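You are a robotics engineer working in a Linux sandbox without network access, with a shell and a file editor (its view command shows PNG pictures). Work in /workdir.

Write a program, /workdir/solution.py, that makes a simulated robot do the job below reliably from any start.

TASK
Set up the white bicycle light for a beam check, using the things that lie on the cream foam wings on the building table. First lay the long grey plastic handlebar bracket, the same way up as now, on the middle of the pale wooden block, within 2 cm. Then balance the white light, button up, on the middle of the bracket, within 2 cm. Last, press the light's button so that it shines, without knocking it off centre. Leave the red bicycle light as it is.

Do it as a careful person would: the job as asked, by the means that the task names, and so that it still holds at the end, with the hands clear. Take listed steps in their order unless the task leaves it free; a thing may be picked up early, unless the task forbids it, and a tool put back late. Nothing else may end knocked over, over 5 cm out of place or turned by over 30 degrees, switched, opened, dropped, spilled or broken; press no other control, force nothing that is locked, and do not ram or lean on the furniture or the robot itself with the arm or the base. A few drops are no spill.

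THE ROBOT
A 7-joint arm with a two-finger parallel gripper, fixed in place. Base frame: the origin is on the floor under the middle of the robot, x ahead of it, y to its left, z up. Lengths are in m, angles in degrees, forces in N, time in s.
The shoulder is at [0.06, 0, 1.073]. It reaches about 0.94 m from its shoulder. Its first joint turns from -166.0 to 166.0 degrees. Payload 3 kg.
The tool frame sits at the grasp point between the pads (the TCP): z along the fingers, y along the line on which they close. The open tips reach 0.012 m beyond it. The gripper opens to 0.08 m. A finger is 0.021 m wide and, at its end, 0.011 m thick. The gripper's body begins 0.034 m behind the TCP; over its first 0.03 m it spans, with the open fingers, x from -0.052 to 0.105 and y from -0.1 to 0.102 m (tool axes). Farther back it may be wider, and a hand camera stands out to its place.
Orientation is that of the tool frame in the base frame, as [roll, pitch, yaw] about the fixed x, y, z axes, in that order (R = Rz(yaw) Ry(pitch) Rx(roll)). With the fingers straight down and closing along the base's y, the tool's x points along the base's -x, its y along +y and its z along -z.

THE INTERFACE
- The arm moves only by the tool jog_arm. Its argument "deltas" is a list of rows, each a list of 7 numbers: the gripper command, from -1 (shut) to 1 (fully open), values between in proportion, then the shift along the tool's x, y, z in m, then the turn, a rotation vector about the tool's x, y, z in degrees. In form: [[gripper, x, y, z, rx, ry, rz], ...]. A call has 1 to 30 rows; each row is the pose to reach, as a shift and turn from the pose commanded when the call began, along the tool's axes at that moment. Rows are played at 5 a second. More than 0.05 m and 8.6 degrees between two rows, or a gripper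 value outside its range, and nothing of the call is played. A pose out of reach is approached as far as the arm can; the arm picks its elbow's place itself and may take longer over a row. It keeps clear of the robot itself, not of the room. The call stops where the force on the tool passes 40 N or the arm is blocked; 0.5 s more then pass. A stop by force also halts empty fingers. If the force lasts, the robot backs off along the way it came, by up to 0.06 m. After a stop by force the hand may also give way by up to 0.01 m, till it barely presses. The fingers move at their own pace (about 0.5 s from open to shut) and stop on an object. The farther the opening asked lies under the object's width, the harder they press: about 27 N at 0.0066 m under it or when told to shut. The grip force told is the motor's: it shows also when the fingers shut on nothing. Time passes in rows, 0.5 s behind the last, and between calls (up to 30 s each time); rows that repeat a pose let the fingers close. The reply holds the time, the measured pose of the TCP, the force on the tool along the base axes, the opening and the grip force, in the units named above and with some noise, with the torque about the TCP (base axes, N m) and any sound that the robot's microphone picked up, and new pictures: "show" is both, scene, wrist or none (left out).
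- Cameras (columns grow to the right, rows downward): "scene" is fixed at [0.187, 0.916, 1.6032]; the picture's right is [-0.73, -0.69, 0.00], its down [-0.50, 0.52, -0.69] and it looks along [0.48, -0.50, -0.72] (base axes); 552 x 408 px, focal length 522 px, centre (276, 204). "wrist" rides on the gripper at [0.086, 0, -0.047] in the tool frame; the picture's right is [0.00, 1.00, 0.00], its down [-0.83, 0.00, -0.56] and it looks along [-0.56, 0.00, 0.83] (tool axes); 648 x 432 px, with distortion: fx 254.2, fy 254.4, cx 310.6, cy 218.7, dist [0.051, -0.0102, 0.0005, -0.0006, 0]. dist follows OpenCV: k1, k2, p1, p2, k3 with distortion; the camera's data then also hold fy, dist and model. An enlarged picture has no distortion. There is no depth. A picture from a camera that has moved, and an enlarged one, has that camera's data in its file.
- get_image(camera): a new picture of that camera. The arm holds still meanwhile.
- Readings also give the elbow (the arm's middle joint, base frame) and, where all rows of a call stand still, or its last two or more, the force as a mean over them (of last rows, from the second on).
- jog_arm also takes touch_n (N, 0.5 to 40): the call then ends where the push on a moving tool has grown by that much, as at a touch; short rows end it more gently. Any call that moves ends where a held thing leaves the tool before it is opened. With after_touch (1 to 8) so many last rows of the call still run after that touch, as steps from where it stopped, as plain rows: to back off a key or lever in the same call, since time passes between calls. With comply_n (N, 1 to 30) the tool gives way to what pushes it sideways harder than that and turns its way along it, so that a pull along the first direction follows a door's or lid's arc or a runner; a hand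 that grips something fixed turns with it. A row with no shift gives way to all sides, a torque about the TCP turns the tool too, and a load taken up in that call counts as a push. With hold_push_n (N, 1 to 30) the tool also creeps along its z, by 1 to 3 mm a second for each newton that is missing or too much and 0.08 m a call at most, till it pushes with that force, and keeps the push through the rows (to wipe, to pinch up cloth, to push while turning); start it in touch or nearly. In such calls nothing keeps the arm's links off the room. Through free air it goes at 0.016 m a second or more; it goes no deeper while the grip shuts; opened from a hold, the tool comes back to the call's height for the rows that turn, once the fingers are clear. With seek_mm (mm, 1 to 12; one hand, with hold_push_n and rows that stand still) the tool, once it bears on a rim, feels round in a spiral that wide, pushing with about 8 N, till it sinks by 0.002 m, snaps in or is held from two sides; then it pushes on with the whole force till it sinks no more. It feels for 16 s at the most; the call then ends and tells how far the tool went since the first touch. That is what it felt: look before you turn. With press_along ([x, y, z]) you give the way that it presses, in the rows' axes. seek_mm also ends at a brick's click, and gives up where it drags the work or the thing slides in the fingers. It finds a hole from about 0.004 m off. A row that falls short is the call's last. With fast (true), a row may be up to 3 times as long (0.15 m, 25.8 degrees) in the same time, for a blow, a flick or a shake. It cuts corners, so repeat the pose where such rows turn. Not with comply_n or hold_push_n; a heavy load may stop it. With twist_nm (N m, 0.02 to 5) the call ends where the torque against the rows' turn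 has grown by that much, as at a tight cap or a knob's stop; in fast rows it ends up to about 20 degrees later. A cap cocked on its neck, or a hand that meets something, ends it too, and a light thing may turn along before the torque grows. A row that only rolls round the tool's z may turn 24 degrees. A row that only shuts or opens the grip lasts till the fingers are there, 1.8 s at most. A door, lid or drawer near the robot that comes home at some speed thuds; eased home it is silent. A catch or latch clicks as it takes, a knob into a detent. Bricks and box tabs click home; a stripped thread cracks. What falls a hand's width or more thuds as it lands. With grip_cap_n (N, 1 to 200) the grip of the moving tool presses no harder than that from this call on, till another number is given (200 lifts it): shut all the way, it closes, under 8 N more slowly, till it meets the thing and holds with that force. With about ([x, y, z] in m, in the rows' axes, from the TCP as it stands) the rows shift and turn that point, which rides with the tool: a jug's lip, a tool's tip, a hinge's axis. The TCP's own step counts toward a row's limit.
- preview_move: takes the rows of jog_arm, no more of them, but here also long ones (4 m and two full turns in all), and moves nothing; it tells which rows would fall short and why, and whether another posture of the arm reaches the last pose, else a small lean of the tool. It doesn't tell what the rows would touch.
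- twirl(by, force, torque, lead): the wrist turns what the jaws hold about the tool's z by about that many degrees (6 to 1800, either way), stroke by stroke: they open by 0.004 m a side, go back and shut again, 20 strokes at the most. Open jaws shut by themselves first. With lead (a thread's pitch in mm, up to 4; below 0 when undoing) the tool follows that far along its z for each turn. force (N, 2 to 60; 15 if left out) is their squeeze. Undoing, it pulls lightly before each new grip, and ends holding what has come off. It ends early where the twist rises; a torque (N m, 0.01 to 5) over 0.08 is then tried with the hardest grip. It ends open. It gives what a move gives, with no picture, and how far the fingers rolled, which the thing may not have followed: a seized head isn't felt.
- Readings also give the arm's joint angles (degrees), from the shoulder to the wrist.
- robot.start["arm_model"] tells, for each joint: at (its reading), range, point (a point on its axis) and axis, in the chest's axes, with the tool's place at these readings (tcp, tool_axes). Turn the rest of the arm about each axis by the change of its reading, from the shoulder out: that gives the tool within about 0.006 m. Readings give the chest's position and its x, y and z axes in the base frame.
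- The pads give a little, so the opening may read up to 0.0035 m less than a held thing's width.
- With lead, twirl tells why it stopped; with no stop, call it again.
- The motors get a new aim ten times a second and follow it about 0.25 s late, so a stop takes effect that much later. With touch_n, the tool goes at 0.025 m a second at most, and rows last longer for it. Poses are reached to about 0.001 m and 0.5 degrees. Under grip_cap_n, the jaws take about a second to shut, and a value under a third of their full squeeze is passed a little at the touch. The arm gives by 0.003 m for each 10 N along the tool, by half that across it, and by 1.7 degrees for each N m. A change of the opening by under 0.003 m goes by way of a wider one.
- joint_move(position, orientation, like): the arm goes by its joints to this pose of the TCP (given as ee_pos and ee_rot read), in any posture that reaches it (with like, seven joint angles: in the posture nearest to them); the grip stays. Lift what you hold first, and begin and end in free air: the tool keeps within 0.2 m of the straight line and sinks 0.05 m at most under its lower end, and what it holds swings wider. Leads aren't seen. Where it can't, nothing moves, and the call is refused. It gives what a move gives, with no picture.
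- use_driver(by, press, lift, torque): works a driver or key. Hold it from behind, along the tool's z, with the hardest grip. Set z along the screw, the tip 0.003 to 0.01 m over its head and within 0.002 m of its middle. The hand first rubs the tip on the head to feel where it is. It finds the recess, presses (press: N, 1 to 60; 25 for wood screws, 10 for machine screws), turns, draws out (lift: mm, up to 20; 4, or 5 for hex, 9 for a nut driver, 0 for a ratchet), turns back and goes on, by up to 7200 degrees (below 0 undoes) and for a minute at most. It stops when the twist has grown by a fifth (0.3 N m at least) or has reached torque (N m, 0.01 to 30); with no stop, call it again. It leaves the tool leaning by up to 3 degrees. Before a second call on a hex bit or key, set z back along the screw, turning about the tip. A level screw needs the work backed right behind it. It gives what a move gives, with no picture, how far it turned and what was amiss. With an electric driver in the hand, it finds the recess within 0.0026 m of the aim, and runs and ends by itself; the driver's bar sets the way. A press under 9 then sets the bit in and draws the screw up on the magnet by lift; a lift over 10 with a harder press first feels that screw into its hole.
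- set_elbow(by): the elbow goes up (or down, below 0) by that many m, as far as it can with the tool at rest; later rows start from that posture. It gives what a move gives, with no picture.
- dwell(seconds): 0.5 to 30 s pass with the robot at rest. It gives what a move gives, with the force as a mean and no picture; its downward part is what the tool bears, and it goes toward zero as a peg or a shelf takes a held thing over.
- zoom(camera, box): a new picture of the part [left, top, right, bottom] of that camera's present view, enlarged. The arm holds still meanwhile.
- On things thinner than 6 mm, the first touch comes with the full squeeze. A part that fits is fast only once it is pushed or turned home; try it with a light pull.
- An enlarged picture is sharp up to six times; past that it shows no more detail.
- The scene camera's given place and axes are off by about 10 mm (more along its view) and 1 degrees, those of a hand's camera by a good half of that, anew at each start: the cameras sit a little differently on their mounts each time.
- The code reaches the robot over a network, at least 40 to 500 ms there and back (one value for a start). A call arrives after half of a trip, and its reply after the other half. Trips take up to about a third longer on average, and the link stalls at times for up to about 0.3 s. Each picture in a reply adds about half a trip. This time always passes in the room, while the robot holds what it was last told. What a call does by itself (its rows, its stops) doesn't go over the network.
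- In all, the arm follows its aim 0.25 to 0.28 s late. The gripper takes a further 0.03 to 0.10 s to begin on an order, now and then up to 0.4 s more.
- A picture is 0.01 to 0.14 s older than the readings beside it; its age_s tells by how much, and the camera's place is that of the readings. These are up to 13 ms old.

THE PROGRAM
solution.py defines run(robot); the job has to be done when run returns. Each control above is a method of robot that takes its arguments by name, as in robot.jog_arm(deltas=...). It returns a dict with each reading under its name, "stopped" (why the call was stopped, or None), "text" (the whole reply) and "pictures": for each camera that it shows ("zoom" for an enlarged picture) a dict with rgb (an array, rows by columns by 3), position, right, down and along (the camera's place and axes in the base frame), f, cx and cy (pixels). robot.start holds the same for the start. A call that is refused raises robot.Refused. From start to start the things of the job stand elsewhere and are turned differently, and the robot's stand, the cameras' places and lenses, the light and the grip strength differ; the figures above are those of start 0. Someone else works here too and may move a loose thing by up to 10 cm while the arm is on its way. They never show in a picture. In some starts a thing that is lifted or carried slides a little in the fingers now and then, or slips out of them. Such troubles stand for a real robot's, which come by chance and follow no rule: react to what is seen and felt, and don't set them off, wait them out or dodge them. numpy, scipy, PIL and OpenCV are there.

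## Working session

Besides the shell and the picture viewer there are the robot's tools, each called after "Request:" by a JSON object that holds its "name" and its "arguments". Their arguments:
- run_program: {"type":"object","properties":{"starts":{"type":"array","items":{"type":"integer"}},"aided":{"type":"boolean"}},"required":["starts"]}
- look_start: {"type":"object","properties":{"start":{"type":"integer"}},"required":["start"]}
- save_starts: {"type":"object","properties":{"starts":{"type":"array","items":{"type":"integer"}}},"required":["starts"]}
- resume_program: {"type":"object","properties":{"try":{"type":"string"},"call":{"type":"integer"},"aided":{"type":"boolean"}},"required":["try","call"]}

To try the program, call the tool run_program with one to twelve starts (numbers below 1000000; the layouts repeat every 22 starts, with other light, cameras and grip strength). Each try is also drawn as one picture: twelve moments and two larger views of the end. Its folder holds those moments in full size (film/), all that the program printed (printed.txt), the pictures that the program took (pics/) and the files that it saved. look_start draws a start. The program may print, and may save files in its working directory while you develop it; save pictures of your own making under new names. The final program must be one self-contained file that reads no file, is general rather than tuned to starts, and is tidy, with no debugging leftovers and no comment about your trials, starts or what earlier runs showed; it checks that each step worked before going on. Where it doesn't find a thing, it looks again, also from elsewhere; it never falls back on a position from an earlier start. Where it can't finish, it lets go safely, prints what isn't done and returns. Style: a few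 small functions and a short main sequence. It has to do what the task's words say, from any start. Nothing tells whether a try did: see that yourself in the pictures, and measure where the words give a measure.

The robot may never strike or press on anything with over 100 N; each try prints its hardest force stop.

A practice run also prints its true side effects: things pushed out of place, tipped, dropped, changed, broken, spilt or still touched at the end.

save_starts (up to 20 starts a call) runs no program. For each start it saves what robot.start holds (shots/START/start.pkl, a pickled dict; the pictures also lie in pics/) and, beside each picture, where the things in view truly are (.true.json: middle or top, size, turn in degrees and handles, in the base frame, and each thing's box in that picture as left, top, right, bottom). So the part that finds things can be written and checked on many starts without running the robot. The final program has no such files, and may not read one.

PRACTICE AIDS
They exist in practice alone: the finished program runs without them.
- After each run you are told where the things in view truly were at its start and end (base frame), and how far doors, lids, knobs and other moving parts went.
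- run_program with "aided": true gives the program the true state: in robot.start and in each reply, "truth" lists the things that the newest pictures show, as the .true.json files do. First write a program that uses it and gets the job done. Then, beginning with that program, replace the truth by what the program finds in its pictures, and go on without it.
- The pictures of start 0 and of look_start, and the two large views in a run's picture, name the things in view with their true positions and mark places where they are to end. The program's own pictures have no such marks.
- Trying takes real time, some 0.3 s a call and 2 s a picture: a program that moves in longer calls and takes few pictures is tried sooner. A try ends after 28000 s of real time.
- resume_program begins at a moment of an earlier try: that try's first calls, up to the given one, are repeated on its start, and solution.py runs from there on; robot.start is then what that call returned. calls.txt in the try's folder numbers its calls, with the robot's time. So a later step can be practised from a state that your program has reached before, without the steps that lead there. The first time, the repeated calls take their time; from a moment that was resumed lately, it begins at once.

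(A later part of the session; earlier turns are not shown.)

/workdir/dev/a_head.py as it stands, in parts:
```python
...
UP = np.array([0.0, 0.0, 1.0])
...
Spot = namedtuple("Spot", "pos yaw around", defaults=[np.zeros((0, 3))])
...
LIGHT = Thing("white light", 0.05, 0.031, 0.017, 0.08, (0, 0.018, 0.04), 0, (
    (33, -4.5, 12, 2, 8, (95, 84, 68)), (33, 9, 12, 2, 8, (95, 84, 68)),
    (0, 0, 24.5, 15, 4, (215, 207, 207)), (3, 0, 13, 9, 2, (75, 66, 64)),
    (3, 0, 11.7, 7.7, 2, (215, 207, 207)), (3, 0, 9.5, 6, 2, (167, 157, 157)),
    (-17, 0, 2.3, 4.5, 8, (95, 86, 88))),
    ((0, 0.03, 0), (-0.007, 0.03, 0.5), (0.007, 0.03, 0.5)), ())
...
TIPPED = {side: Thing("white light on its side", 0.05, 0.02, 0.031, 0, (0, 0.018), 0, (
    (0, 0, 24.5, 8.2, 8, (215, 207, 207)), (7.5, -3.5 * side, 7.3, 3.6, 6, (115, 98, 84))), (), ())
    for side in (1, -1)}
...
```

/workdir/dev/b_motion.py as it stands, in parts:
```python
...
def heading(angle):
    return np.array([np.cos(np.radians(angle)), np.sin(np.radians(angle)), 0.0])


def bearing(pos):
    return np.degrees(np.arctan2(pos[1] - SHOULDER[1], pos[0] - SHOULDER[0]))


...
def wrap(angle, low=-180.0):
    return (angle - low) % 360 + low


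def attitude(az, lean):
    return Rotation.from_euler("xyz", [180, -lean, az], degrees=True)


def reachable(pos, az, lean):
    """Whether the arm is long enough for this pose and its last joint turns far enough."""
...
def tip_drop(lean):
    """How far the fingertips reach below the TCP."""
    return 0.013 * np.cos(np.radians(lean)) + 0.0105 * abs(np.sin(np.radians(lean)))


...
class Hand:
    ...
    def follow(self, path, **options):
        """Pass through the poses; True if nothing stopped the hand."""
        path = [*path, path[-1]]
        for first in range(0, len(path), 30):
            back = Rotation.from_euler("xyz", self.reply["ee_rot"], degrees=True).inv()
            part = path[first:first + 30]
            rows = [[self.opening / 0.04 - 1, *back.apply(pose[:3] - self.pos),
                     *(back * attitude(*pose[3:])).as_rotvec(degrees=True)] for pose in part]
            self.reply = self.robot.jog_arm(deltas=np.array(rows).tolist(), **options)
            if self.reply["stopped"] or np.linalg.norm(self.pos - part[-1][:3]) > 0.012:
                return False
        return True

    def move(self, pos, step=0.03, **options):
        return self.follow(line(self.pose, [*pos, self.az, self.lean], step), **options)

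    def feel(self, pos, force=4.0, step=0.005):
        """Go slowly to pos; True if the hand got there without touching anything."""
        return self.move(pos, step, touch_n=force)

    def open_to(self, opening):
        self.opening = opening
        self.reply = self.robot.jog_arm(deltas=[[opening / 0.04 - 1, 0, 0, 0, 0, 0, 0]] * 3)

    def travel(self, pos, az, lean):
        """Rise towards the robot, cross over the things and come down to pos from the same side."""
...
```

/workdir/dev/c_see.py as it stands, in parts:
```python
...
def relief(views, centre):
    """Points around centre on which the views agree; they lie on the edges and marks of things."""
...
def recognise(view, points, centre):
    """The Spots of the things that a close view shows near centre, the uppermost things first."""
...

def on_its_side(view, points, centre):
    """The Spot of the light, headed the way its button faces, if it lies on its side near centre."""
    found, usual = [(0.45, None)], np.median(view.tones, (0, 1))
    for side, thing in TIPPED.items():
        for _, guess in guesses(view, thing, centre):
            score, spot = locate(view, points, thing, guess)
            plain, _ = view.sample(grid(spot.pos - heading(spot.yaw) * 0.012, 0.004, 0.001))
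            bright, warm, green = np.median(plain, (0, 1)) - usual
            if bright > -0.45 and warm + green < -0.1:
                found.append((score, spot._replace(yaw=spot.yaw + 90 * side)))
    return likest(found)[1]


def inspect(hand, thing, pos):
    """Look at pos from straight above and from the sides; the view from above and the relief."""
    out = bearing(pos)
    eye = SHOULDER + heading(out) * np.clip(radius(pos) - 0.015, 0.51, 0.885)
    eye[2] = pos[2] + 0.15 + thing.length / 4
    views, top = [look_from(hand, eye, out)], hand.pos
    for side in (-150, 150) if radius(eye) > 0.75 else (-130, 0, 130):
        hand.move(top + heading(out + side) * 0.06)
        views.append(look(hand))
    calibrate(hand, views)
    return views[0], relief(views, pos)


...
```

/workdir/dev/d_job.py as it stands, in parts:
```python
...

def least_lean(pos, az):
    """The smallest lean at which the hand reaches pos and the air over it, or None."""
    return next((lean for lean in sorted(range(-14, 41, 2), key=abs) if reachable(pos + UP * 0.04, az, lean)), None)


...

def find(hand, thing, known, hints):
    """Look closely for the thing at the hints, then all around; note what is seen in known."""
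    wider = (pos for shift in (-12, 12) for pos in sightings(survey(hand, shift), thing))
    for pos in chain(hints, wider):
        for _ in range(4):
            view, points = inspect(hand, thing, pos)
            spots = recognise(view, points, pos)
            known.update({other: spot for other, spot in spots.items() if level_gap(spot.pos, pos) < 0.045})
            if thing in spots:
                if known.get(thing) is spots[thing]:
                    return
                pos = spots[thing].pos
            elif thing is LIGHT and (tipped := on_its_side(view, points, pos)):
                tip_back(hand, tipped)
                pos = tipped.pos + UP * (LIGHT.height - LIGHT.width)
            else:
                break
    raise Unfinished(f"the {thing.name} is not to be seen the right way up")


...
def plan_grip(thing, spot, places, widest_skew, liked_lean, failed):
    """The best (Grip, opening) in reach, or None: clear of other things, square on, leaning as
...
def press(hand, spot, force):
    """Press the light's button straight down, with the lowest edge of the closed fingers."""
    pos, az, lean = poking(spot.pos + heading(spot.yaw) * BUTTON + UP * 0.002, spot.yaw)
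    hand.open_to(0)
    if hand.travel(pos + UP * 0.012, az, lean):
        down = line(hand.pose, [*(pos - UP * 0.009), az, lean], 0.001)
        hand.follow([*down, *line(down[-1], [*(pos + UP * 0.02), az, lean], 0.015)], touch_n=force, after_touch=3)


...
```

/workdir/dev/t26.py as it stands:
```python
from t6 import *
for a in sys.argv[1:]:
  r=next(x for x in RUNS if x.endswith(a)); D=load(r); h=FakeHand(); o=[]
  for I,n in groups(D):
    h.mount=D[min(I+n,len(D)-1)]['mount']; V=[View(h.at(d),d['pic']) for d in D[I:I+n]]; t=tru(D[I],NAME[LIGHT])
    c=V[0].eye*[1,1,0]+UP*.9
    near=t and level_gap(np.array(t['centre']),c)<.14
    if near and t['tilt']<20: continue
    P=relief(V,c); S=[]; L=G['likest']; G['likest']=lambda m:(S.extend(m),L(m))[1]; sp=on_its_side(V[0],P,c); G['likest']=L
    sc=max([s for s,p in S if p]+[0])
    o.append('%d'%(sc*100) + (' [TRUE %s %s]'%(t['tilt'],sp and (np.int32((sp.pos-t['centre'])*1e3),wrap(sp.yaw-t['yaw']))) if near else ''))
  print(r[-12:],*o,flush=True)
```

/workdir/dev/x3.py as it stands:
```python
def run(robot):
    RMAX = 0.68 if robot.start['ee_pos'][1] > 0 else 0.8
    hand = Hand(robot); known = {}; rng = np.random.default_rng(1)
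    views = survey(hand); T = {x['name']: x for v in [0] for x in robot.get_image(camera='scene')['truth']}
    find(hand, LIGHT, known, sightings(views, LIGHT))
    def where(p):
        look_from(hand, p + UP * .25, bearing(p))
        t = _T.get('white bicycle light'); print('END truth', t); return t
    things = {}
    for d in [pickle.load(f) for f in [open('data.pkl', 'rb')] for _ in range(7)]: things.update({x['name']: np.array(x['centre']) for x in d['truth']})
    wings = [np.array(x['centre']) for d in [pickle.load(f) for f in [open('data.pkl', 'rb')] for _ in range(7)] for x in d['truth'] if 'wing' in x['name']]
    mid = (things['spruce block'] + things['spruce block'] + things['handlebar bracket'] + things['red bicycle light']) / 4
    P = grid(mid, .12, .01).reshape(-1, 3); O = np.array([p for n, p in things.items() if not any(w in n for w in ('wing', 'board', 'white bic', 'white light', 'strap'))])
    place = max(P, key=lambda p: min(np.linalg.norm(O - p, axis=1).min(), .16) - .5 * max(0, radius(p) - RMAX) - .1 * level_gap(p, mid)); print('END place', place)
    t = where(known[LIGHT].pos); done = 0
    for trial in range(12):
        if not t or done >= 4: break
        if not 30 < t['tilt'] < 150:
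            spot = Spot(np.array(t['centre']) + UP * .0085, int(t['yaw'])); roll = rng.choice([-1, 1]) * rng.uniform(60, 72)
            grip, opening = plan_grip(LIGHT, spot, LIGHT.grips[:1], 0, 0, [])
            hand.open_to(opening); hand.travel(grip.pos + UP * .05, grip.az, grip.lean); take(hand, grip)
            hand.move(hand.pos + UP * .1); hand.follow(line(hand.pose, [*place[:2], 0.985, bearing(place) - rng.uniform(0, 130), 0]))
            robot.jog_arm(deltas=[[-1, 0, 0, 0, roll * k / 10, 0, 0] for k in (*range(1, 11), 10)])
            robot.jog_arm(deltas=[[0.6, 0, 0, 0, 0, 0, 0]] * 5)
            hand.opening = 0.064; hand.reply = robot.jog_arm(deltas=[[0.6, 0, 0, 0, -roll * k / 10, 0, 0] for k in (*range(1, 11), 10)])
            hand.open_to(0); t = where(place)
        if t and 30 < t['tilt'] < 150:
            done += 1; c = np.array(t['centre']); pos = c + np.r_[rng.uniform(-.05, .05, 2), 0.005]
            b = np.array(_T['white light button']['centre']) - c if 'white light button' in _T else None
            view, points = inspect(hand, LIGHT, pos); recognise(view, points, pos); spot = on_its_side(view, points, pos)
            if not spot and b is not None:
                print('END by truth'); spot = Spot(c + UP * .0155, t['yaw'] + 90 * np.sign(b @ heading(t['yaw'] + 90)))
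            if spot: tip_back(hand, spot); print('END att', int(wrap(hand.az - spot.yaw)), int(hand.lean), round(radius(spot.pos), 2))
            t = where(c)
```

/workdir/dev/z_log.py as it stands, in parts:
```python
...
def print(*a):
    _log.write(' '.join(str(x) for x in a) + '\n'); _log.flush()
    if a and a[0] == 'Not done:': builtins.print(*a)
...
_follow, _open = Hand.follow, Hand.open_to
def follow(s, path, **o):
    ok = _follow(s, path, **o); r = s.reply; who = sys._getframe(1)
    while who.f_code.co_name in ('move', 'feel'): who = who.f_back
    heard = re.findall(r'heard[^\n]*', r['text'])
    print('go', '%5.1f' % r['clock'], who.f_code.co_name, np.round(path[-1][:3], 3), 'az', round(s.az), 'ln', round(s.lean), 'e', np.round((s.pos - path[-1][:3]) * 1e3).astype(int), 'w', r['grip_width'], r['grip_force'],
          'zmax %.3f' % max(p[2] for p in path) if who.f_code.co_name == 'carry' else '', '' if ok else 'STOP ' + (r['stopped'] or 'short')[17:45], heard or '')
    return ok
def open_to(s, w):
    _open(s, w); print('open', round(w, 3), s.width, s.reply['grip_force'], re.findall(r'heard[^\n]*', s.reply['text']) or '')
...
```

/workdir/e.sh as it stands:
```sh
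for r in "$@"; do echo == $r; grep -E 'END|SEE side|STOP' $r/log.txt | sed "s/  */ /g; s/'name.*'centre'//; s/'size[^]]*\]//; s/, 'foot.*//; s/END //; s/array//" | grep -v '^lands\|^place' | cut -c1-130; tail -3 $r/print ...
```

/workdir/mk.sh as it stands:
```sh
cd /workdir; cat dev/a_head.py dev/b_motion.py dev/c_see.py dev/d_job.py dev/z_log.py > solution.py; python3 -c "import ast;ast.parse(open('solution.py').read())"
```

View /workdir/v/m.png

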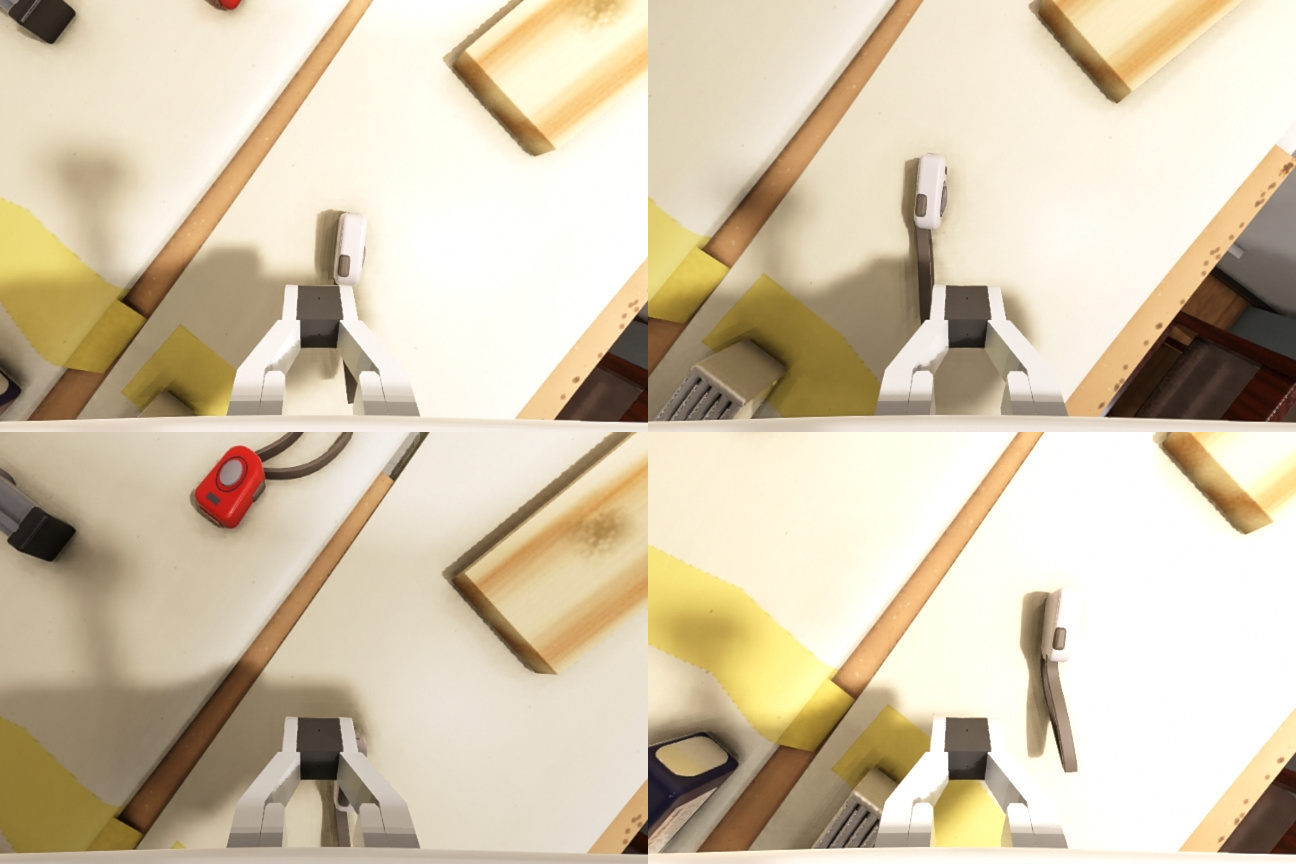

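```bash
cd /workdir && python3 - <<'E'
def sub(f,a,b):
    s=open(f).read(); assert s.count(a)==1,(f,a,s.count(a)); open(f,'w').write(s.replace(a,b))
B,C,J='dev/b_motion.py','dev/c_see.py','dev/d_job.py'
s=open(B).read(); i=s.index('    def follow('); j=s.index('    def move(')
s=s[:i]+'''    def offsets(self, poses):
        """The shifts and turns, in the tool's own axes, that lead to the poses."""
        back = Rotation.from_euler("xyz", self.reply["ee_rot"], degrees=True).inv()
        return np.array([[*back.apply(pose[:3] - self.pos), *(back * attitude(*pose[3:])).as_rotvec(True)]
                         for pose in poses])

    def jog(self, offsets, **options):
        rows = np.insert(offsets, 0, self.opening / 0.04 - 1, axis=1)
        self.reply = self.robot.jog_arm(deltas=rows.tolist(), **options)

    def follow(self, path, **options):
        """Pass through the poses; True if nothing stopped the hand."""
        path = [*path, path[-1]]
        for first in range(0, len(path), 30):
            part = path[first:first + 30]
            lead_in = self.offsets(part)[0]
            if np.linalg.norm(lead_in[3:]) > 8.5:   # a stop has left the hand askew
                self.jog(np.linspace(0, lead_in, 12), **options)
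            self.jog(self.offsets(part), **options)
            if self.reply["stopped"] or np.linalg.norm(self.pos - part[-1][:3]) > 0.012:
                return False
        return True

'''+s[j:]
s=s.replace("        self.reply = self.robot.jog_arm(deltas=[[opening / 0.04 - 1, 0, 0, 0, 0, 0, 0]] * 3)\n","        self.jog(np.zeros((3, 6)))\n")
s=s.replace(".as_rotvec(True)]",".as_rotvec(degrees=True)]").replace('''        return np.array([[*back.apply(pose[:3] - self.pos), *(back * attitude(*pose[3:])).as_rotvec(degrees=True)]
                         for pose in poses])
''','''        return np.array([[*back.apply(pose[:3] - self.pos),
                          *(back * attitude(*pose[3:])).as_rotvec(degrees=True)] for pose in poses])
''')
open(B,'w').write(s)
sub(C,'''def on_its_side(view, points, centre):''','''def on_its_side(views, points, centre):''')
sub(C,'''    found, usual = [(0.45, None)], np.median(view.tones, (0, 1))
    for side, thing in TIPPED.items():
''','''    found = [(0.52, None)]
    for view, (side, thing) in product(views, TIPPED.items()):
        usual = np.median(view.tones, (0, 1))
''')
sub(C,"    return views[0], relief(views, pos)\n","    return views, relief(views, pos)\n")
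sub(C,"the view from above and the relief.","those views and the relief they show.")
sub(J,'''            view, points = inspect(hand, thing, pos)
            spots = recognise(view, points, pos)
''','''            views, points = inspect(hand, thing, pos)
            spots = recognise(views[0], points, pos)
''')
sub(J,"on_its_side(view, points, pos)","on_its_side(views, points, pos)")
s=open('dev/x3.py').read()
s=s.replace("view, points = inspect(hand, LIGHT, pos); recognise(view, points, pos)","view, points = inspect(hand, LIGHT, pos); recognise(view[0], points, pos)")
s=s.replace("mid = (things['spruce block'] +","mid = (things['white bicycle light'] +").replace("RMAX = 0.68 if robot.start['ee_pos'][1] > 0 else 0.8","RMAX = 0.68; global least_lean; _ll = least_lean")
s=s.replace("            if spot: tip_back","            least_lean = lambda p, az: (0, 20, 6, 32)[done - 1]\n            if spot: tip_back").replace("            t = where(c)","            least_lean = _ll; t = where(c)")
open('dev/x3.py','w').write(s)
E
cat dev/a_head.py dev/b_motion.py dev/c_see.py dev/d_job.py dev/z_log.py dev/x3.py > solution.py
cd dev; sed -i 's/sp=on_its_side(V\[0\],P,c)/sp=on_its_side(V,P,c)/' t26.py
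(python3 t26.py 025_start19 026_start19 026_start0 022_start19 023_start42 023_start43 023_start44 > /tmp/a.txt &  python3 t26.py 026_start5 019_start6 023_start45 023_start46 023_start47 019_start10 019_start12 > /tmp/b.txt; wait); cat /tmp/a.txt /tmp/b.txt | sed 's/array//g; s/, dtype=int32//g'
```

```text
Still running in the background as job /tmp/bash_jobs.1000/c4958adad4eb (pid 5292).
```

```bash
cat /tmp/bash_jobs.1000/c4958adad4eb/stdout /tmp/bash_jobs.1000/c4958adad4eb/stderr
```

```text
/025_start19 64 [TRUE 92 (([ 3,  0, 14]), 91.0)]
/026_start19 74 [TRUE 87 (([ 0,  2, 14]), 91.0)] 86 [TRUE 88 (([ 0,  2, 13]), 90.0)] 83 [TRUE 88 (([ 0,  2, 14]), 90.0)] 88 [TRUE 88 (([ 0,  1, 13]), 90.0)]
s/026_start0 84 [TRUE 87 (([ 0,  0, 13]), 91.0)] 82 [TRUE 88 (([ 0,  0, 13]), 90.0)] 82 [TRUE 88 (([ 0,  0, 13]), 90.0)] 92 [TRUE 88 (([ 0,  0, 12]), 91.0)]
/022_start19 0 48 0 100 [TRUE 91 (([ 0,  0, 13]), 90.0)] 82 [TRUE 91 (([ 0,  0, 13]), 90.0)] 45 21 34 31 44
/023_start42 0 39 17
/023_start43 0 15 0
/023_start44 46 38 44 0
s/026_start5 82 [TRUE 89 (([ 0, -2, 12]), 89.0)] 91 [TRUE 89 (([ 0, -1, 13]), 89.0)] 80 [TRUE 88 (([-3, -1, 12]), 88.0)] 93 [TRUE 88 (([-2, -1, 13]), 89.0)]
s/019_start6 0 49 0
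/023_start45 0 21 4
/023_start46 0 50 24
/023_start47 38 47
/019_start10 0 43 0
/019_start12 0 49 37 0
```

Request:
{"name": "run_program", "arguments": {"starts": [5,27], "aided": true}}

```text
start 5: the program ran to its end; ended at 520 s after 276 calls; force stops 0; side effects: front light tipped; picture: runs/030_start5/film.png
truly, at the start (base frame, m): handlebar bracket middle [0.491, 0.633, 0.903], turned -90.0 degrees; spruce block middle [0.64, 0.41, 0.9], turned 0.0 degrees; white bicycle light middle [0.523, 0.338, 0.902], turned 97.0 degrees; white light button middle [0.522, 0.342, 0.912], slid to -0.0 (shut 0.0, open 0.001); white battery pack middle [0.344, 0.49, 0.904], turned -88.0 degrees; red battery lead middle [0.259, 0.484, 0.893], turned to -0.6 degrees (shut -70.0, open 70.0); black battery lead middle [0.263, 0.479, 0.892], turned to -0.4 degrees (shut -70.0, open 70.0); balance lead middle [0.227, 0.485, 0.9], turned to -0.9 degrees (shut -80.0, open 80.0); foam wing middle [0.289, 0.432, 0.884], turned -90.0 degrees; blue battery pack middle [0.293, 0.329, 0.915], turned -96.0 degrees; blue battery pack middle [0.303, 0.607, 0.914], turned -94.0 degrees; black battery lead middle [0.208, 0.475, 0.89], turned to 0.0 degrees (shut -80.0, open 80.0); red battery lead middle [0.198, 0.493, 0.89], turned to 0.0 degrees (shut -80.0, open 80.0); black battery lead middle [0.172, 0.439, 0.903], turned to 0.0 degrees (shut -80.0, open 80.0); fibreboard building board middle [0.372, 0.555, 0.874], turned -90.0 degrees; balance lead middle [0.15, 0.482, 0.914], turned to -0.0 degrees (shut -80.0, open 80.0)
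truly, at the end (base frame, m): handlebar bracket middle [0.491, 0.633, 0.903], turned -90.0 degrees; spruce block middle [0.641, 0.414, 0.899], turned -1.0 degrees; white bicycle light middle [0.534, 0.467, 0.902], turned -131.0 degrees; white light button middle [0.54, 0.458, 0.902], slid to -0.0 (shut 0.0, open 0.001); rubber strap middle [0.491, 0.433, 0.904], turned to 8.0 degrees (shut -85.0, open 85.0); white battery pack middle [0.344, 0.49, 0.904], turned -88.0 degrees; foam wing middle [0.289, 0.432, 0.884], turned -90.0 degrees; blue battery pack middle [0.293, 0.329, 0.915], turned -96.0 degrees; fibreboard building board middle [0.373, 0.555, 0.874], turned -90.0 degrees; black battery lead middle [0.263, 0.479, 0.892], turned to -0.5 degrees (shut -70.0, open 70.0); blue battery pack middle [0.303, 0.607, 0.914], turned -94.0 degrees; red light button middle [0.675, 0.651, 0.91], slid to -0.0 (shut 0.0, open 0.001); red bicycle light middle [0.672, 0.65, 0.9], turned 0.0 degrees; balance lead middle [0.227, 0.485, 0.899], turned to -2.5 degrees (shut -80.0, open 80.0); rubber strap middle [0.727, 0.631, 0.896], turned to 0.2 degrees (shut -85.0, open 85.0); red battery lead middle [0.214, 0.345, 0.9], turned to -0.6 degrees (shut -70.0, open 70.0)
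truly, parts that move: white light button slides from 0 (shut) to 1 (open) mm: -0 at the start, -0 to -0 on the way, -0 at the end; red battery lead turns from -70 (shut) to 70 (open) degrees: -0.6 at the start, -0.7 to -0.6 on the way, -0.7 at the end; black battery lead turns from -70 (shut) to 70 (open) degrees: -0.4 at the start, -0.5 to -0.4 on the way, -0.5 at the end; balance lead turns from -80 (shut) to 80 (open) degrees: -0.9 at the start, -2.3 to -0.9 on the way, -2.3 at the end; black battery lead turns from -80 (shut) to 80 (open) degrees: 0 at the start, 0 to 0 on the way, 0 at the end; red battery lead turns from -80 (shut) to 80 (open) degrees: 0 at the start, 0 to 0 on the way, 0 at the end; black battery lead turns from -80 (shut) to 80 (open) degrees: 0 at the start, 0 to 0 on the way, 0 at the end; balance lead turns from -80 (shut) to 80 (open) degrees: -0 at the start, -0 to -0 on the way, -0 at the end

start 27: the program ran to its end; ended at 500 s after 273 calls; force stops 0; side effects: none; picture: runs/030_start27/film.png
truly, at the start (base frame, m): handlebar bracket middle [0.491, 0.633, 0.903], turned -90.0 degrees; spruce block middle [0.64, 0.41, 0.9], turned 0.0 degrees; white bicycle light middle [0.523, 0.338, 0.902], turned 97.0 degrees; white light button middle [0.522, 0.342, 0.912], slid to -0.0 (shut 0.0, open 0.001); rubber strap middle [0.52, 0.392, 0.894], turned to 0.2 degrees (shut -85.0, open 85.0); blue battery pack middle [0.293, 0.329, 0.915], turned -96.0 degrees; foam wing middle [0.289, 0.432, 0.884], turned -90.0 degrees; black battery lead middle [0.217, 0.331, 0.898], turned to -0.3 degrees (shut -70.0, open 70.0); balance lead middle [0.202, 0.324, 0.911], turned to -0.1 degrees (shut -80.0,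 open 80.0)
truly, at the end (base frame, m): handlebar bracket middle [0.492, 0.639, 0.903], turned -92.0 degrees; spruce block middle [0.644, 0.412, 0.899], turned 0.0 degrees; white bicycle light middle [0.53, 0.469, 0.896], turned -124.0 degrees; white light button middle [0.528, 0.467, 0.906], slid to -0.0 (shut 0.0, open 0.001); rubber strap middle [0.496, 0.426, 0.892], turned to 0.2 degrees (shut -85.0, open 85.0); white battery pack middle [0.345, 0.49, 0.904], turned -87.0 degrees; foam wing middle [0.289, 0.432, 0.884], turned -90.0 degrees; blue battery pack middle [0.293, 0.329, 0.915], turned -96.0 degrees; black battery lead middle [0.264, 0.479, 0.892], turned to -0.5 degrees (shut -70.0, open 70.0); fibreboard building board middle [0.373, 0.555, 0.874], turned -90.0 degrees; red battery lead middle [0.26, 0.484, 0.893], turned to -1.0 degrees (shut -70.0, open 70.0); blue battery pack middle [0.303, 0.607, 0.914], turned -94.0 degrees; balance lead middle [0.228, 0.484, 0.899], turned to -2.2 degrees (shut -80.0, open 80.0); black battery lead middle [0.209, 0.474, 0.89], turned to -0.0 degrees (shut -80.0, open 80.0); foam wing middle [0.285, 0.688, 0.883], turned -90.0 degrees; red battery lead middle [0.214, 0.345, 0.9], turned to -0.6 degrees (shut -70.0, open 70.0)
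truly, parts that move: white light button slides from 0 (shut) to 1 (open) mm: -0 at the start, -0 to -0 on the way, -0 at the end; rubber strap turns from -85 (shut) to 85 (open) degrees: 0.2 at the start, -12.9 to 35.7 on the way, 0.2 at the end; black battery lead turns from -70 (shut) to 70 (open) degrees: -0.3 at the start, -0.5 to -0.3 on the way, -0.5 at the end; balance lead turns from -80 (shut) to 80 (open) degrees: -0.1 at the start, -2.2 to -0.1 on the way, -2.2 at the end; black battery lead turns from -70 (shut) to 70 (open) degrees: -0.4 at the start, -0.5 to -0.4 on the way, -0.5 at the end; balance lead turns from -80 (shut) to 80 (open) degrees: -0.9 at the start, -1.1 to -0.9 on the way, -1.1 at the end; red battery lead turns from -70 (shut) to 70 (open) degrees: -0.5 at the start, -1 to -0.2 on the way, -1 at the end; black battery lead turns from -70 (shut) to 70 (open) degrees: -0.3 at the start, -1.1 to -0.3 on the way, -1.1 at the end
```

```bash
cd /workdir && sh e.sh runs/030_*
```

```text
== runs/030_start27
SEE side None [48, 49, 51, 51]
truth {: [0.523, 0.338, 0.902], , 'yaw': 97.0, 'tilt': 3
truth {: [0.535, 0.466, 0.902], , 'yaw': -107.0, 'tilt': 89
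SEE side (([0.534, 0.464, 0.916]), 342, 'err [-1 -2 -1] 89 tilt 89') [79, 81, 81, 83]
go 170.5 tip_back [0.522 0.468 0.923] az -18 ln 0 e [1 1 6] w 0.0001 23.8 STOP the force on the tool chang 
att 0 0 0.66
truth {: [0.53, 0.469, 0.896], , 'yaw': -124.0, 'tilt': 3
go 187.7 take [0.53 0.469 0.902] az 56 ln 0 e [ 1 1 16] w 0.0475 0.0 STOP the force on the tool chang 
truth {: [0.53, 0.469, 0.896], , 'yaw': -124.0, 'tilt': 3
go 219.0 take [0.53 0.469 0.902] az 56 ln 0 e [ 0 1 16] w 0.048 0.0 STOP the force on the tool chang 
truth {: [0.53, 0.469, 0.896], , 'yaw': -124.0, 'tilt': 3
go 245.2 take [0.53 0.469 0.902] az 56 ln 0 e [ 1 -1 16] w 0.048 0.0 STOP the force on the tool chang 
truth {: [0.53, 0.469, 0.896], , 'yaw': -124.0, 'tilt': 3
go 275.9 take [0.53 0.469 0.902] az 56 ln 0 e [ 0 -1 15] w 0.0479 0.1 STOP the force on the tool chang 
truth {: [0.53, 0.469, 0.896], , 'yaw': -124.0, 'tilt': 3
go 304.1 take [0.53 0.469 0.902] az 56 ln 0 e [ 2 1 16] w 0.0477 0.0 STOP the force on the tool chang 
truth {: [0.53, 0.469, 0.896], , 'yaw': -124.0, 'tilt': 3
go 330.9 take [0.53 0.469 0.902] az 56 ln 0 e [ 1 0 16] w 0.0477 0.1 STOP the force on the tool chang 
truth {: [0.53, 0.469, 0.896], , 'yaw': -124.0, 'tilt': 3
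go 357.8 take [0.53 0.469 0.902] az 56 ln 0 e [ 1 0 16] w 0.048 0.1 STOP the force on the tool chang 
truth {: [0.53, 0.469, 0.896], , 'yaw': -124.0, 'tilt': 3
go 385.7 take [0.53 0.469 0.902] az 56 ln 0 e [ 0 1 16] w 0.0479 0.0 STOP the force on the tool chang 
truth {: [0.53, 0.469, 0.896], , 'yaw': -124.0, 'tilt': 3
go 419.0 take [0.53 0.469 0.902] az 56 ln 0 e [ 1 0 16] w 0.0478 0.0 STOP the force on the tool chang 
truth {: [0.53, 0.469, 0.896], , 'yaw': -124.0, 'tilt': 3
go 449.6 take [0.53 0.469 0.902] az 56 ln 0 e [ 0 1 15] w 0.0482 0.1 STOP the force on the tool chang 
truth {: [0.53, 0.469, 0.896], , 'yaw': -124.0, 'tilt': 3
go 481.6 take [0.53 0.469 0.902] az 56 ln 0 e [ 0 0 15] w 0.0483 0.0 STOP the force on the tool chang 
truth {: [0.53, 0.469, 0.896], , 'yaw': -124.0, 'tilt': 3
== runs/030_start5
truth {: [0.523, 0.338, 0.902], , 'yaw': 97.0, 'tilt': 3
truth {: [0.543, 0.459, 0.902], , 'yaw': -128.0, 'tilt': 88
SEE side (([0.54 , 0.458, 0.916]), 322, 'err [-3 -1 -1] 90 tilt 88') [69, 70, 70, 86]
go 129.4 tip_back [0.531 0.466 0.923] az -38 ln 0 e [0 1 6] w 0.0 28.5 STOP the force on the tool chang 
att 0 0 0.66
truth {: [0.542, 0.46, 0.902], , 'yaw': -128.0, 'tilt': 88
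SEE side (([0.539, 0.458, 0.916]), 322, 'err [-3 -2 -1] 90 tilt 88') [73, 73, 87, 87]
go 176.0 tip_back [0.541 0.457 0.926] az -38 ln 20 e [-1 0 6] w 0.0 28.6 STOP : the force on the tool chan 
att 0 20 0.66
truth {: [0.537, 0.464, 0.896], , 'yaw': -145.0, 'tilt': 3
go 193.7 take [0.537 0.464 0.902] az 35 ln 0 e [-1 1 16] w 0.0476 0.0 STOP the force on the tool chang 
truth {: [0.537, 0.464, 0.896], , 'yaw': -145.0, 'tilt': 3
go 224.4 take [0.537 0.464 0.902] az 35 ln 0 e [-1 0 17] w 0.048 0.0 STOP the force on the tool chang 
truth {: [0.537, 0.464, 0.896], , 'yaw': -145.0, 'tilt': 3
go 254.4 take [0.537 0.464 0.902] az 35 ln 0 e [ 1 1 16] w 0.0481 0.1 STOP the force on the tool chang 
truth {: [0.537, 0.464, 0.896], , 'yaw': -145.0, 'tilt': 3
go 286.0 take [0.537 0.464 0.902] az 35 ln 0 e [ 0 1 16] w 0.0476 0.0 STOP the force on the tool chang 
truth {: [0.537, 0.464, 0.896], , 'yaw': -145.0, 'tilt': 3
go 312.0 take [0.537 0.464 0.902] az 35 ln 0 e [ 2 1 16] w 0.0482 0.3 STOP the force on the tool chang 
truth {: [0.537, 0.464, 0.896], , 'yaw': -145.0, 'tilt': 3
go 338.1 take [0.537 0.464 0.902] az 35 ln 0 e [ 0 1 16] w 0.0479 0.0 STOP the force on the tool chang 
truth {: [0.537, 0.464, 0.896], , 'yaw': -145.0, 'tilt': 3
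go 366.2 take [0.537 0.464 0.902] az 35 ln 0 e [ 1 -1 16] w 0.0479 0.0 STOP the force on the tool chang 
truth {: [0.537, 0.464, 0.896], , 'yaw': -145.0, 'tilt': 3
go 399.1 take [0.537 0.464 0.902] az 35 ln 0 e [-1 0 17] w 0.0475 0.1 STOP the force on the tool chang 
truth {: [0.537, 0.464, 0.896], , 'yaw': -145.0, 'tilt': 3
truth {: [0.521, 0.507, 0.894], , 'yaw': -155.0, 'tilt': 3
truth {: [0.545, 0.455, 0.903], , 'yaw': -131.0, 'tilt': 88
SEE side (([0.542, 0.454, 0.916]), 318, 'err [-3 -1 -2] 89 tilt 88') [73, 82, 82, 82]
go 510.0 tip_back [0.543 0.453 0.924] az -42 ln 6 e [1 0 6] w 0.0 26.5 STOP : the force on the tool chan 
go 512.7 tip_back [0.526 0.469 0.919] az -42 ln 6 e [ 3 -1 10] w 0.0 26.6 STOP : the force on the tool chan 
att 0 6 0.66
truth {: [0.534, 0.467, 0.902], , 'yaw': -131.0, 'tilt': 88
```

```bash
cd /workdir && python3 - <<'E'
def sub(f,a,b):
    s=open(f).read(); assert s.count(a)==1,(f,a,s.count(a)); open(f,'w').write(s.replace(a,b))
J='dev/d_job.py'
s=open(J).read(); i=s.index('def least_lean'); j=s.index('def find(')
s=s[:i]+'''def least_lean(pos, az, liked=0):
    """The lean nearest to the liked one at which the hand reaches pos and the air over it, or None."""
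    leans = sorted(range(-14, 41, 2), key=lambda lean: abs(lean - liked))
    return next((lean for lean in leans if reachable(pos + UP * 0.04, az, lean)), None)


def poking(pos, yaw, liked_lean):
    """The (TCP, az, lean) with the lowest edge of the closed fingers at pos, along yaw if it can be."""
    headings = sorted((yaw + turn for turn in range(0, 360, 45)),
                      key=lambda az: abs(wrap(az - bearing(pos))) + 90 * bool((az - yaw) % 180))
    leans = ((az, least_lean(pos + UP * 0.016, az, liked_lean)) for az in headings)
    az, lean = next(((az, lean) for az, lean in leans if lean is not None), (bearing(pos), 40))
    edge = 0.012 * np.sin(np.radians(lean)) - 0.009 * np.cos(np.radians(lean)) * np.clip(lean / 8, -1, 1)
    return pos + UP * tip_drop(lean) - heading(az) * edge, az, lean


def tip_back(hand, spot):
    """Roll the light from its side on to its underside, with the edge of the fingertips on top of it."""
    face, (pos, az, lean) = heading(spot.yaw), poking(spot.pos, spot.yaw, 24)
    pos -= face * 0.011 * abs(face @ heading(az + 90))
    hand.open_to(0)
    if hand.travel(pos + UP * 0.014, az, lean) and not hand.feel(pos - UP * 0.006, 2, step=0.002):
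        pivot = hand.pos - UP * (LIGHT.width + 0.0015)
        arc = [pivot + LIGHT.width * (UP * np.cos(turn) - face * np.sin(turn))
               for turn in np.radians(range(0, 55, 5))]
        hand.follow([np.array([*point, az, lean]) for point in arc], touch_n=20)
    hand.move(hand.pos + UP * 0.03, step=0.015)


'''+s[j:]
s=s.replace("BUTTON + UP * 0.002, spot.yaw)","BUTTON + UP * 0.002, spot.yaw, 0)")
open(J,'w').write(s)
s=open('dev/x3.py').read()
s=s.replace("            least_lean = lambda p, az: (0, 20, 6, 32)[done - 1]\n","")
s=s.replace("spot = Spot(np.array(t['centre']) + UP * .0085, int(t['yaw'])); roll","c = np.array(t['centre']); c[2] += .0085; find(hand, LIGHT, known, [c]); spot = known[LIGHT]; roll")
s=s.replace("plan_grip(LIGHT, spot, LIGHT.grips[:1], 0, 0, [])","plan_grip(LIGHT, spot, LIGHT.grips, 14, 0, [])").replace("range(12)","range(8)")
s=s.replace("; print('END place', place)","; place = place - heading(bearing(place)) * 0.025; print('END place', place)")
open('dev/x3.py','w').write(s)
E
cat dev/a_head.py dev/b_motion.py dev/c_see.py dev/d_job.py dev/z_log.py dev/x3.py > solution.py
```

```text
(no output)
```

Request:
{"name": "run_program", "arguments": {"starts": [5,0], "aided": true}}

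```text
start 5: the program ran to its end; ended at 335 s after 141 calls; force stops 0; side effects: front light tipped; picture: runs/031_start5/film.png
truly, at the start (base frame, m): handlebar bracket middle [0.491, 0.633, 0.903], turned -90.0 degrees; spruce block middle [0.64, 0.41, 0.9], turned 0.0 degrees; white bicycle light middle [0.523, 0.338, 0.902], turned 97.0 degrees; white light button middle [0.522, 0.342, 0.912], slid to -0.0 (shut 0.0, open 0.001); white battery pack middle [0.344, 0.49, 0.904], turned -88.0 degrees; red battery lead middle [0.259, 0.484, 0.893], turned to -0.6 degrees (shut -70.0, open 70.0); black battery lead middle [0.263, 0.479, 0.892], turned to -0.4 degrees (shut -70.0, open 70.0); balance lead middle [0.227, 0.485, 0.9], turned to -0.9 degrees (shut -80.0, open 80.0); foam wing middle [0.289, 0.432, 0.884], turned -90.0 degrees; blue battery pack middle [0.293, 0.329, 0.915], turned -96.0 degrees; blue battery pack middle [0.303, 0.607, 0.914], turned -94.0 degrees; black battery lead middle [0.208, 0.475, 0.89], turned to 0.0 degrees (shut -80.0, open 80.0); red battery lead middle [0.198, 0.493, 0.89], turned to 0.0 degrees (shut -80.0, open 80.0); black battery lead middle [0.172, 0.439, 0.903], turned to 0.0 degrees (shut -80.0, open 80.0); fibreboard building board middle [0.372, 0.555, 0.874], turned -90.0 degrees; balance lead middle [0.15, 0.482, 0.914], turned to -0.0 degrees (shut -80.0, open 80.0)
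truly, at the end (base frame, m): handlebar bracket middle [0.491, 0.633, 0.903], turned -90.0 degrees; spruce block middle [0.641, 0.411, 0.9], turned 0.0 degrees; white bicycle light middle [0.506, 0.487, 0.901], turned -154.0 degrees; white light button middle [0.507, 0.476, 0.901], slid to -0.0 (shut 0.0, open 0.001); rubber strap middle [0.453, 0.472, 0.902], turned to 8.5 degrees (shut -85.0, open 85.0); white battery pack middle [0.344, 0.49, 0.904], turned -88.0 degrees; foam wing middle [0.289, 0.432, 0.884], turned -90.0 degrees; blue battery pack middle [0.293, 0.329, 0.915], turned -96.0 degrees; black battery lead middle [0.263, 0.479, 0.892], turned to -0.5 degrees (shut -70.0, open 70.0); fibreboard building board middle [0.372, 0.555, 0.874], turned -90.0 degrees; blue battery pack middle [0.303, 0.607, 0.914], turned -94.0 degrees; balance lead middle [0.227, 0.485, 0.899], turned to -1.9 degrees (shut -80.0, open 80.0); red battery lead middle [0.214, 0.345, 0.9], turned to -0.6 degrees (shut -70.0, open 70.0); black battery lead middle [0.208, 0.475, 0.89], turned to 0.0 degrees (shut -80.0, open 80.0); red light button middle [0.675, 0.651, 0.91], slid to -0.0 (shut 0.0, open 0.001); foam wing middle [0.285, 0.688, 0.883], turned -90.0 degrees
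truly, parts that move: white light button slides from 0 (shut) to 1 (open) mm: -0 at the start, -0 to -0 on the way, -0 at the end; red battery lead turns from -70 (shut) to 70 (open) degrees: -0.6 at the start, -1 to -0.6 on the way, -1 at the end; black battery lead turns from -70 (shut) to 70 (open) degrees: -0.4 at the start, -0.5 to -0.4 on the way, -0.5 at the end; balance lead turns from -80 (shut) to 80 (open) degrees: -0.9 at the start, -1.7 to -0.9 on the way, -1.7 at the end; black battery lead turns from -80 (shut) to 80 (open) degrees: 0 at the start, 0 to 0 on the way, 0 at the end; red battery lead turns from -80 (shut) to 80 (open) degrees: 0 at the start, 0 to 0 on the way, 0 at the end; black battery lead turns from -80 (shut) to 80 (open) degrees: 0 at the start, 0 to 0 on the way, 0 at the end; balance lead turns from -80 (shut) to 80 (open) degrees: -0 at the start, -0 to -0 on the way, -0 at the end

start 0: the program ran to its end; ended at 499 s after 254 calls; force stops 0; side effects: none; picture: runs/031_start0/film.png
truly, at the start (base frame, m): handlebar bracket middle [0.54, 0.775, 0.896], turned -90.0 degrees; spruce block middle [0.689, 0.386, 0.901], turned 4.0 degrees; white bicycle light middle [0.496, 0.501, 0.894], turned -121.0 degrees; white light button middle [0.495, 0.499, 0.904], slid to -0.0 (shut 0.0, open 0.001); blue battery pack middle [0.293, 0.329, 0.915], turned -96.0 degrees; foam wing middle [0.289, 0.432, 0.884], turned -90.0 degrees; balance lead middle [0.202, 0.324, 0.911], turned to -0.1 degrees (shut -80.0, open 80.0); red battery lead middle [0.214, 0.345, 0.9], turned to -0.5 degrees (shut -70.0, open 70.0); black battery lead middle [0.217, 0.331, 0.898], turned to -0.3 degrees (shut -70.0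, open 70.0); white battery pack middle [0.344, 0.49, 0.904], turned -88.0 degrees; red battery lead middle [0.149, 0.364, 0.925], turned to -0.0 degrees (shut -80.0, open 80.0); black battery lead middle [0.179, 0.366, 0.902], turned to 0.0 degrees (shut -80.0, open 80.0); black battery lead middle [0.263, 0.479, 0.892], turned to -0.4 degrees (shut -70.0, open 70.0); red battery lead middle [0.259, 0.484, 0.893], turned to -0.6 degrees (shut -70.0, open 70.0); balance lead middle [0.227, 0.485, 0.9], turned to -0.9 degrees (shut -80.0, open 80.0); red battery lead middle [0.169, 0.388, 0.894], turned to 0.0 degrees (shut -80.0, open 80.0)
truly, at the end (base frame, m): handlebar bracket middle [0.54, 0.775, 0.896], turned -90.0 degrees; spruce block middle [0.689, 0.387, 0.901], turned 4.0 degrees; white bicycle light middle [0.508, 0.433, 0.898], turned 133.0 degrees; white light button middle [0.506, 0.435, 0.907], slid to -0.0 (shut 0.0, open 0.001); rubber strap middle [0.475, 0.475, 0.89], turned to 0.2 degrees (shut -85.0, open 85.0); white battery pack middle [0.344, 0.49, 0.904], turned -88.0 degrees; foam wing middle [0.289, 0.432, 0.884], turned -90.0 degrees; blue battery pack middle [0.293, 0.329, 0.915], turned -96.0 degrees; fibreboard building board middle [0.372, 0.555, 0.874], turned -90.0 degrees; black battery lead middle [0.263, 0.479, 0.892], turned to -0.5 degrees (shut -70.0, open 70.0); blue battery pack middle [0.303, 0.607, 0.914], turned -94.0 degrees; balance lead middle [0.227, 0.485, 0.898], turned to -2.9 degrees (shut -80.0, open 80.0); black battery lead middle [0.208, 0.475, 0.89], turned to 0.1 degrees (shut -80.0, open 80.0); foam wing middle [0.285, 0.688, 0.883], turned -90.0 degrees; red battery lead middle [0.214, 0.345, 0.9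], turned to -0.6 degrees (shut -70.0, open 70.0); black battery lead middle [0.217, 0.331, 0.898], turned to -1.7 degrees (shut -70.0, open 70.0)
truly, parts that move: white light button slides from 0 (shut) to 1 (open) mm: -0 at the start, -0 to -0 on the way, -0 at the end; balance lead turns from -80 (shut) to 80 (open) degrees: -0.1 at the start, -0.9 to -0.1 on the way, -0.9 at the end; red battery lead turns from -70 (shut) to 70 (open) degrees: -0.5 at the start, -0.6 to -0.5 on the way, -0.6 at the end; black battery lead turns from -70 (shut) to 70 (open) degrees: -0.3 at the start, -1.7 to -0.3 on the way, -1.7 at the end; red battery lead turns from -80 (shut) to 80 (open) degrees: -0 at the start, -0 to -0 on the way, -0 at the end; black battery lead turns from -80 (shut) to 80 (open) degrees: 0 at the start, 0 to 0 on the way, 0 at the end; black battery lead turns from -70 (shut) to 70 (open) degrees: -0.4 at the start, -0.5 to -0.4 on the way, -0.5 at the end; red battery lead turns from -70 (shut) to 70 (open) degrees: -0.6 at the start, -1 to -0.6 on the way, -1 at the end
```

```bash
cd /workdir && sh e.sh runs/031_*
```

```text
== runs/031_start0
truth {: [0.496, 0.501, 0.894], , 'yaw': -121.0, 'tilt': 3
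truth {: [0.548, 0.447, 0.903], , 'yaw': -144.0, 'tilt': 88
SEE side (([0.548, 0.446, 0.916]), 306, 'err [ 0 -1 -2] 90 tilt 88') [57, 60, 61, 86]
go 157.9 tip_back [0.546 0.449 0.926] az 126 ln 24 e [0 0 7] w 0.0001 21.1 STOP the force on the tool chang 
att -180 24 0.66
truth {: [0.534, 0.466, 0.902], , 'yaw': -144.0, 'tilt': 88
SEE side (([0.533, 0.465, 0.916]), 306, 'err [-1 -1 -1] 90 tilt 88') [62, 68, 70, 77]
go 217.6 tip_back [0.531 0.468 0.926] az 126 ln 24 e [0 0 6] w 0.0001 21.5 STOP the force on the tool chang 
go 220.6 tip_back [0.517 0.487 0.919] az 126 ln 24 e [ 5 -1 11] w 0.0001 21.0 STOP 
go 222.0 tip_back [0.522 0.486 0.961] az 126 ln 24 e [ -4 3 -11] w 0.0001 21.3 STOP 
att 179 23 0.66
truth {: [0.52, 0.485, 0.901], , 'yaw': -143.0, 'tilt': 88
SEE side (([0.52 , 0.486, 0.914]), 306, 'err [ 0 1 -2] 89 tilt 88') [62, 70, 79, 82]
go 269.4 tip_back [0.521 0.483 0.924] az -54 ln 24 e [0 0 7] w 0.0001 20.7 STOP the force on the tool chang 
go 273.8 tip_back [0.505 0.507 0.959] az -54 ln 24 e [ 2 -5 -11] w 0.0001 21.0 STOP 
att 0 24 0.67
truth {: [0.517, 0.48, 0.895], , 'yaw': -165.0, 'tilt': 3
truth {: [0.538, 0.471, 0.896], , 'yaw': 129.0, 'tilt': 3
truth {: [0.545, 0.468, 0.896], , 'yaw': 128.0, 'tilt': 3
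truth {: [0.543, 0.517, 0.893], , 'yaw': 176.0, 'tilt': 3
truth {: [0.521, 0.52, 0.893], , 'yaw': -155.0, 'tilt': 3
truth {: [0.508, 0.433, 0.898], , 'yaw': 133.0, 'tilt': 3
== runs/031_start5
truth {: [0.523, 0.338, 0.902], , 'yaw': 97.0, 'tilt': 3
truth {: [0.532, 0.427, 0.904], , 'yaw': -141.0, 'tilt': 88
SEE side (([0.53 , 0.427, 0.917]), 308, 'err [-2 0 -2] 89 tilt 88') [68, 72, 74, 88]
go 156.7 tip_back [0.528 0.429 0.927] az 128 ln 24 e [-1 -2 7] w 0.0 28.2 STOP the force on the tool chang 
go 159.7 tip_back [0.512 0.446 0.921] az 128 ln 23 e [ 5 -2 11] w 0.0 28.9 STOP : the force on the tool chan 
att -179 23 0.63
truth {: [0.523, 0.445, 0.903], , 'yaw': -141.0, 'tilt': 88
SEE side (([0.521, 0.444, 0.916]), 310, 'err [-2 -1 -2] 91 tilt 88') [71, 71, 73, 82]
go 215.4 tip_back [0.519 0.446 0.926] az 130 ln 24 e [ 0 -1 7] w 0.0 28.3 STOP the force on the tool chang 
att -179 24 0.64
truth {: [0.509, 0.464, 0.902], , 'yaw': -141.0, 'tilt': 88
SEE side (([0.506, 0.462, 0.916]), 308, 'err [-3 -2 -1] 89 tilt 88') [58, 63, 79, 80]
go 270.9 tip_back [0.504 0.465 0.926] az 128 ln 24 e [-1 2 6] w 0.0 29.1 STOP : the force on the tool chan 
att -179 23 0.64
truth {: [0.513, 0.464, 0.902], , 'yaw': -154.0, 'tilt': 87
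SEE side (([0.509, 0.463, 0.916]), 296, 'err [-4 -1 -1] 90 tilt 87') [54, 57, 63, 85]
go 323.8 tip_back [0.51 0.46 0.926] az -64 ln 24 e [0 0 6] w 0.0 28.9 STOP the force on the tool chang 
go 326.9 tip_back [0.5 0.481 0.919] az -64 ln 24 e [ 3 2 11] w 0.0 28.6 STOP : the force on the tool chan 
att 0 23 0.64
truth {: [0.506, 0.487, 0.901], , 'yaw': -154.0, 'tilt': 87
```

```bash
cd /workdir && sed -i 's/pos -= face \* 0.011 \* abs(face @ heading(az + 90))/pos -= face * (0.007 + 0.009 * abs(face @ heading(az + 90)))/' dev/d_job.py && sed -i 's/touch_n=20)/touch_n=15)/' dev/d_job.py && cat dev/a_head.py dev/b_motion.py dev/c_see.py dev/d_job.py dev/z_log.py dev/x3.py > solution.py; grep -n 'pos -= face' solution.py
```

```text
524:    pos -= face * (0.007 + 0.009 * abs(face @ heading(az + 90)))
```

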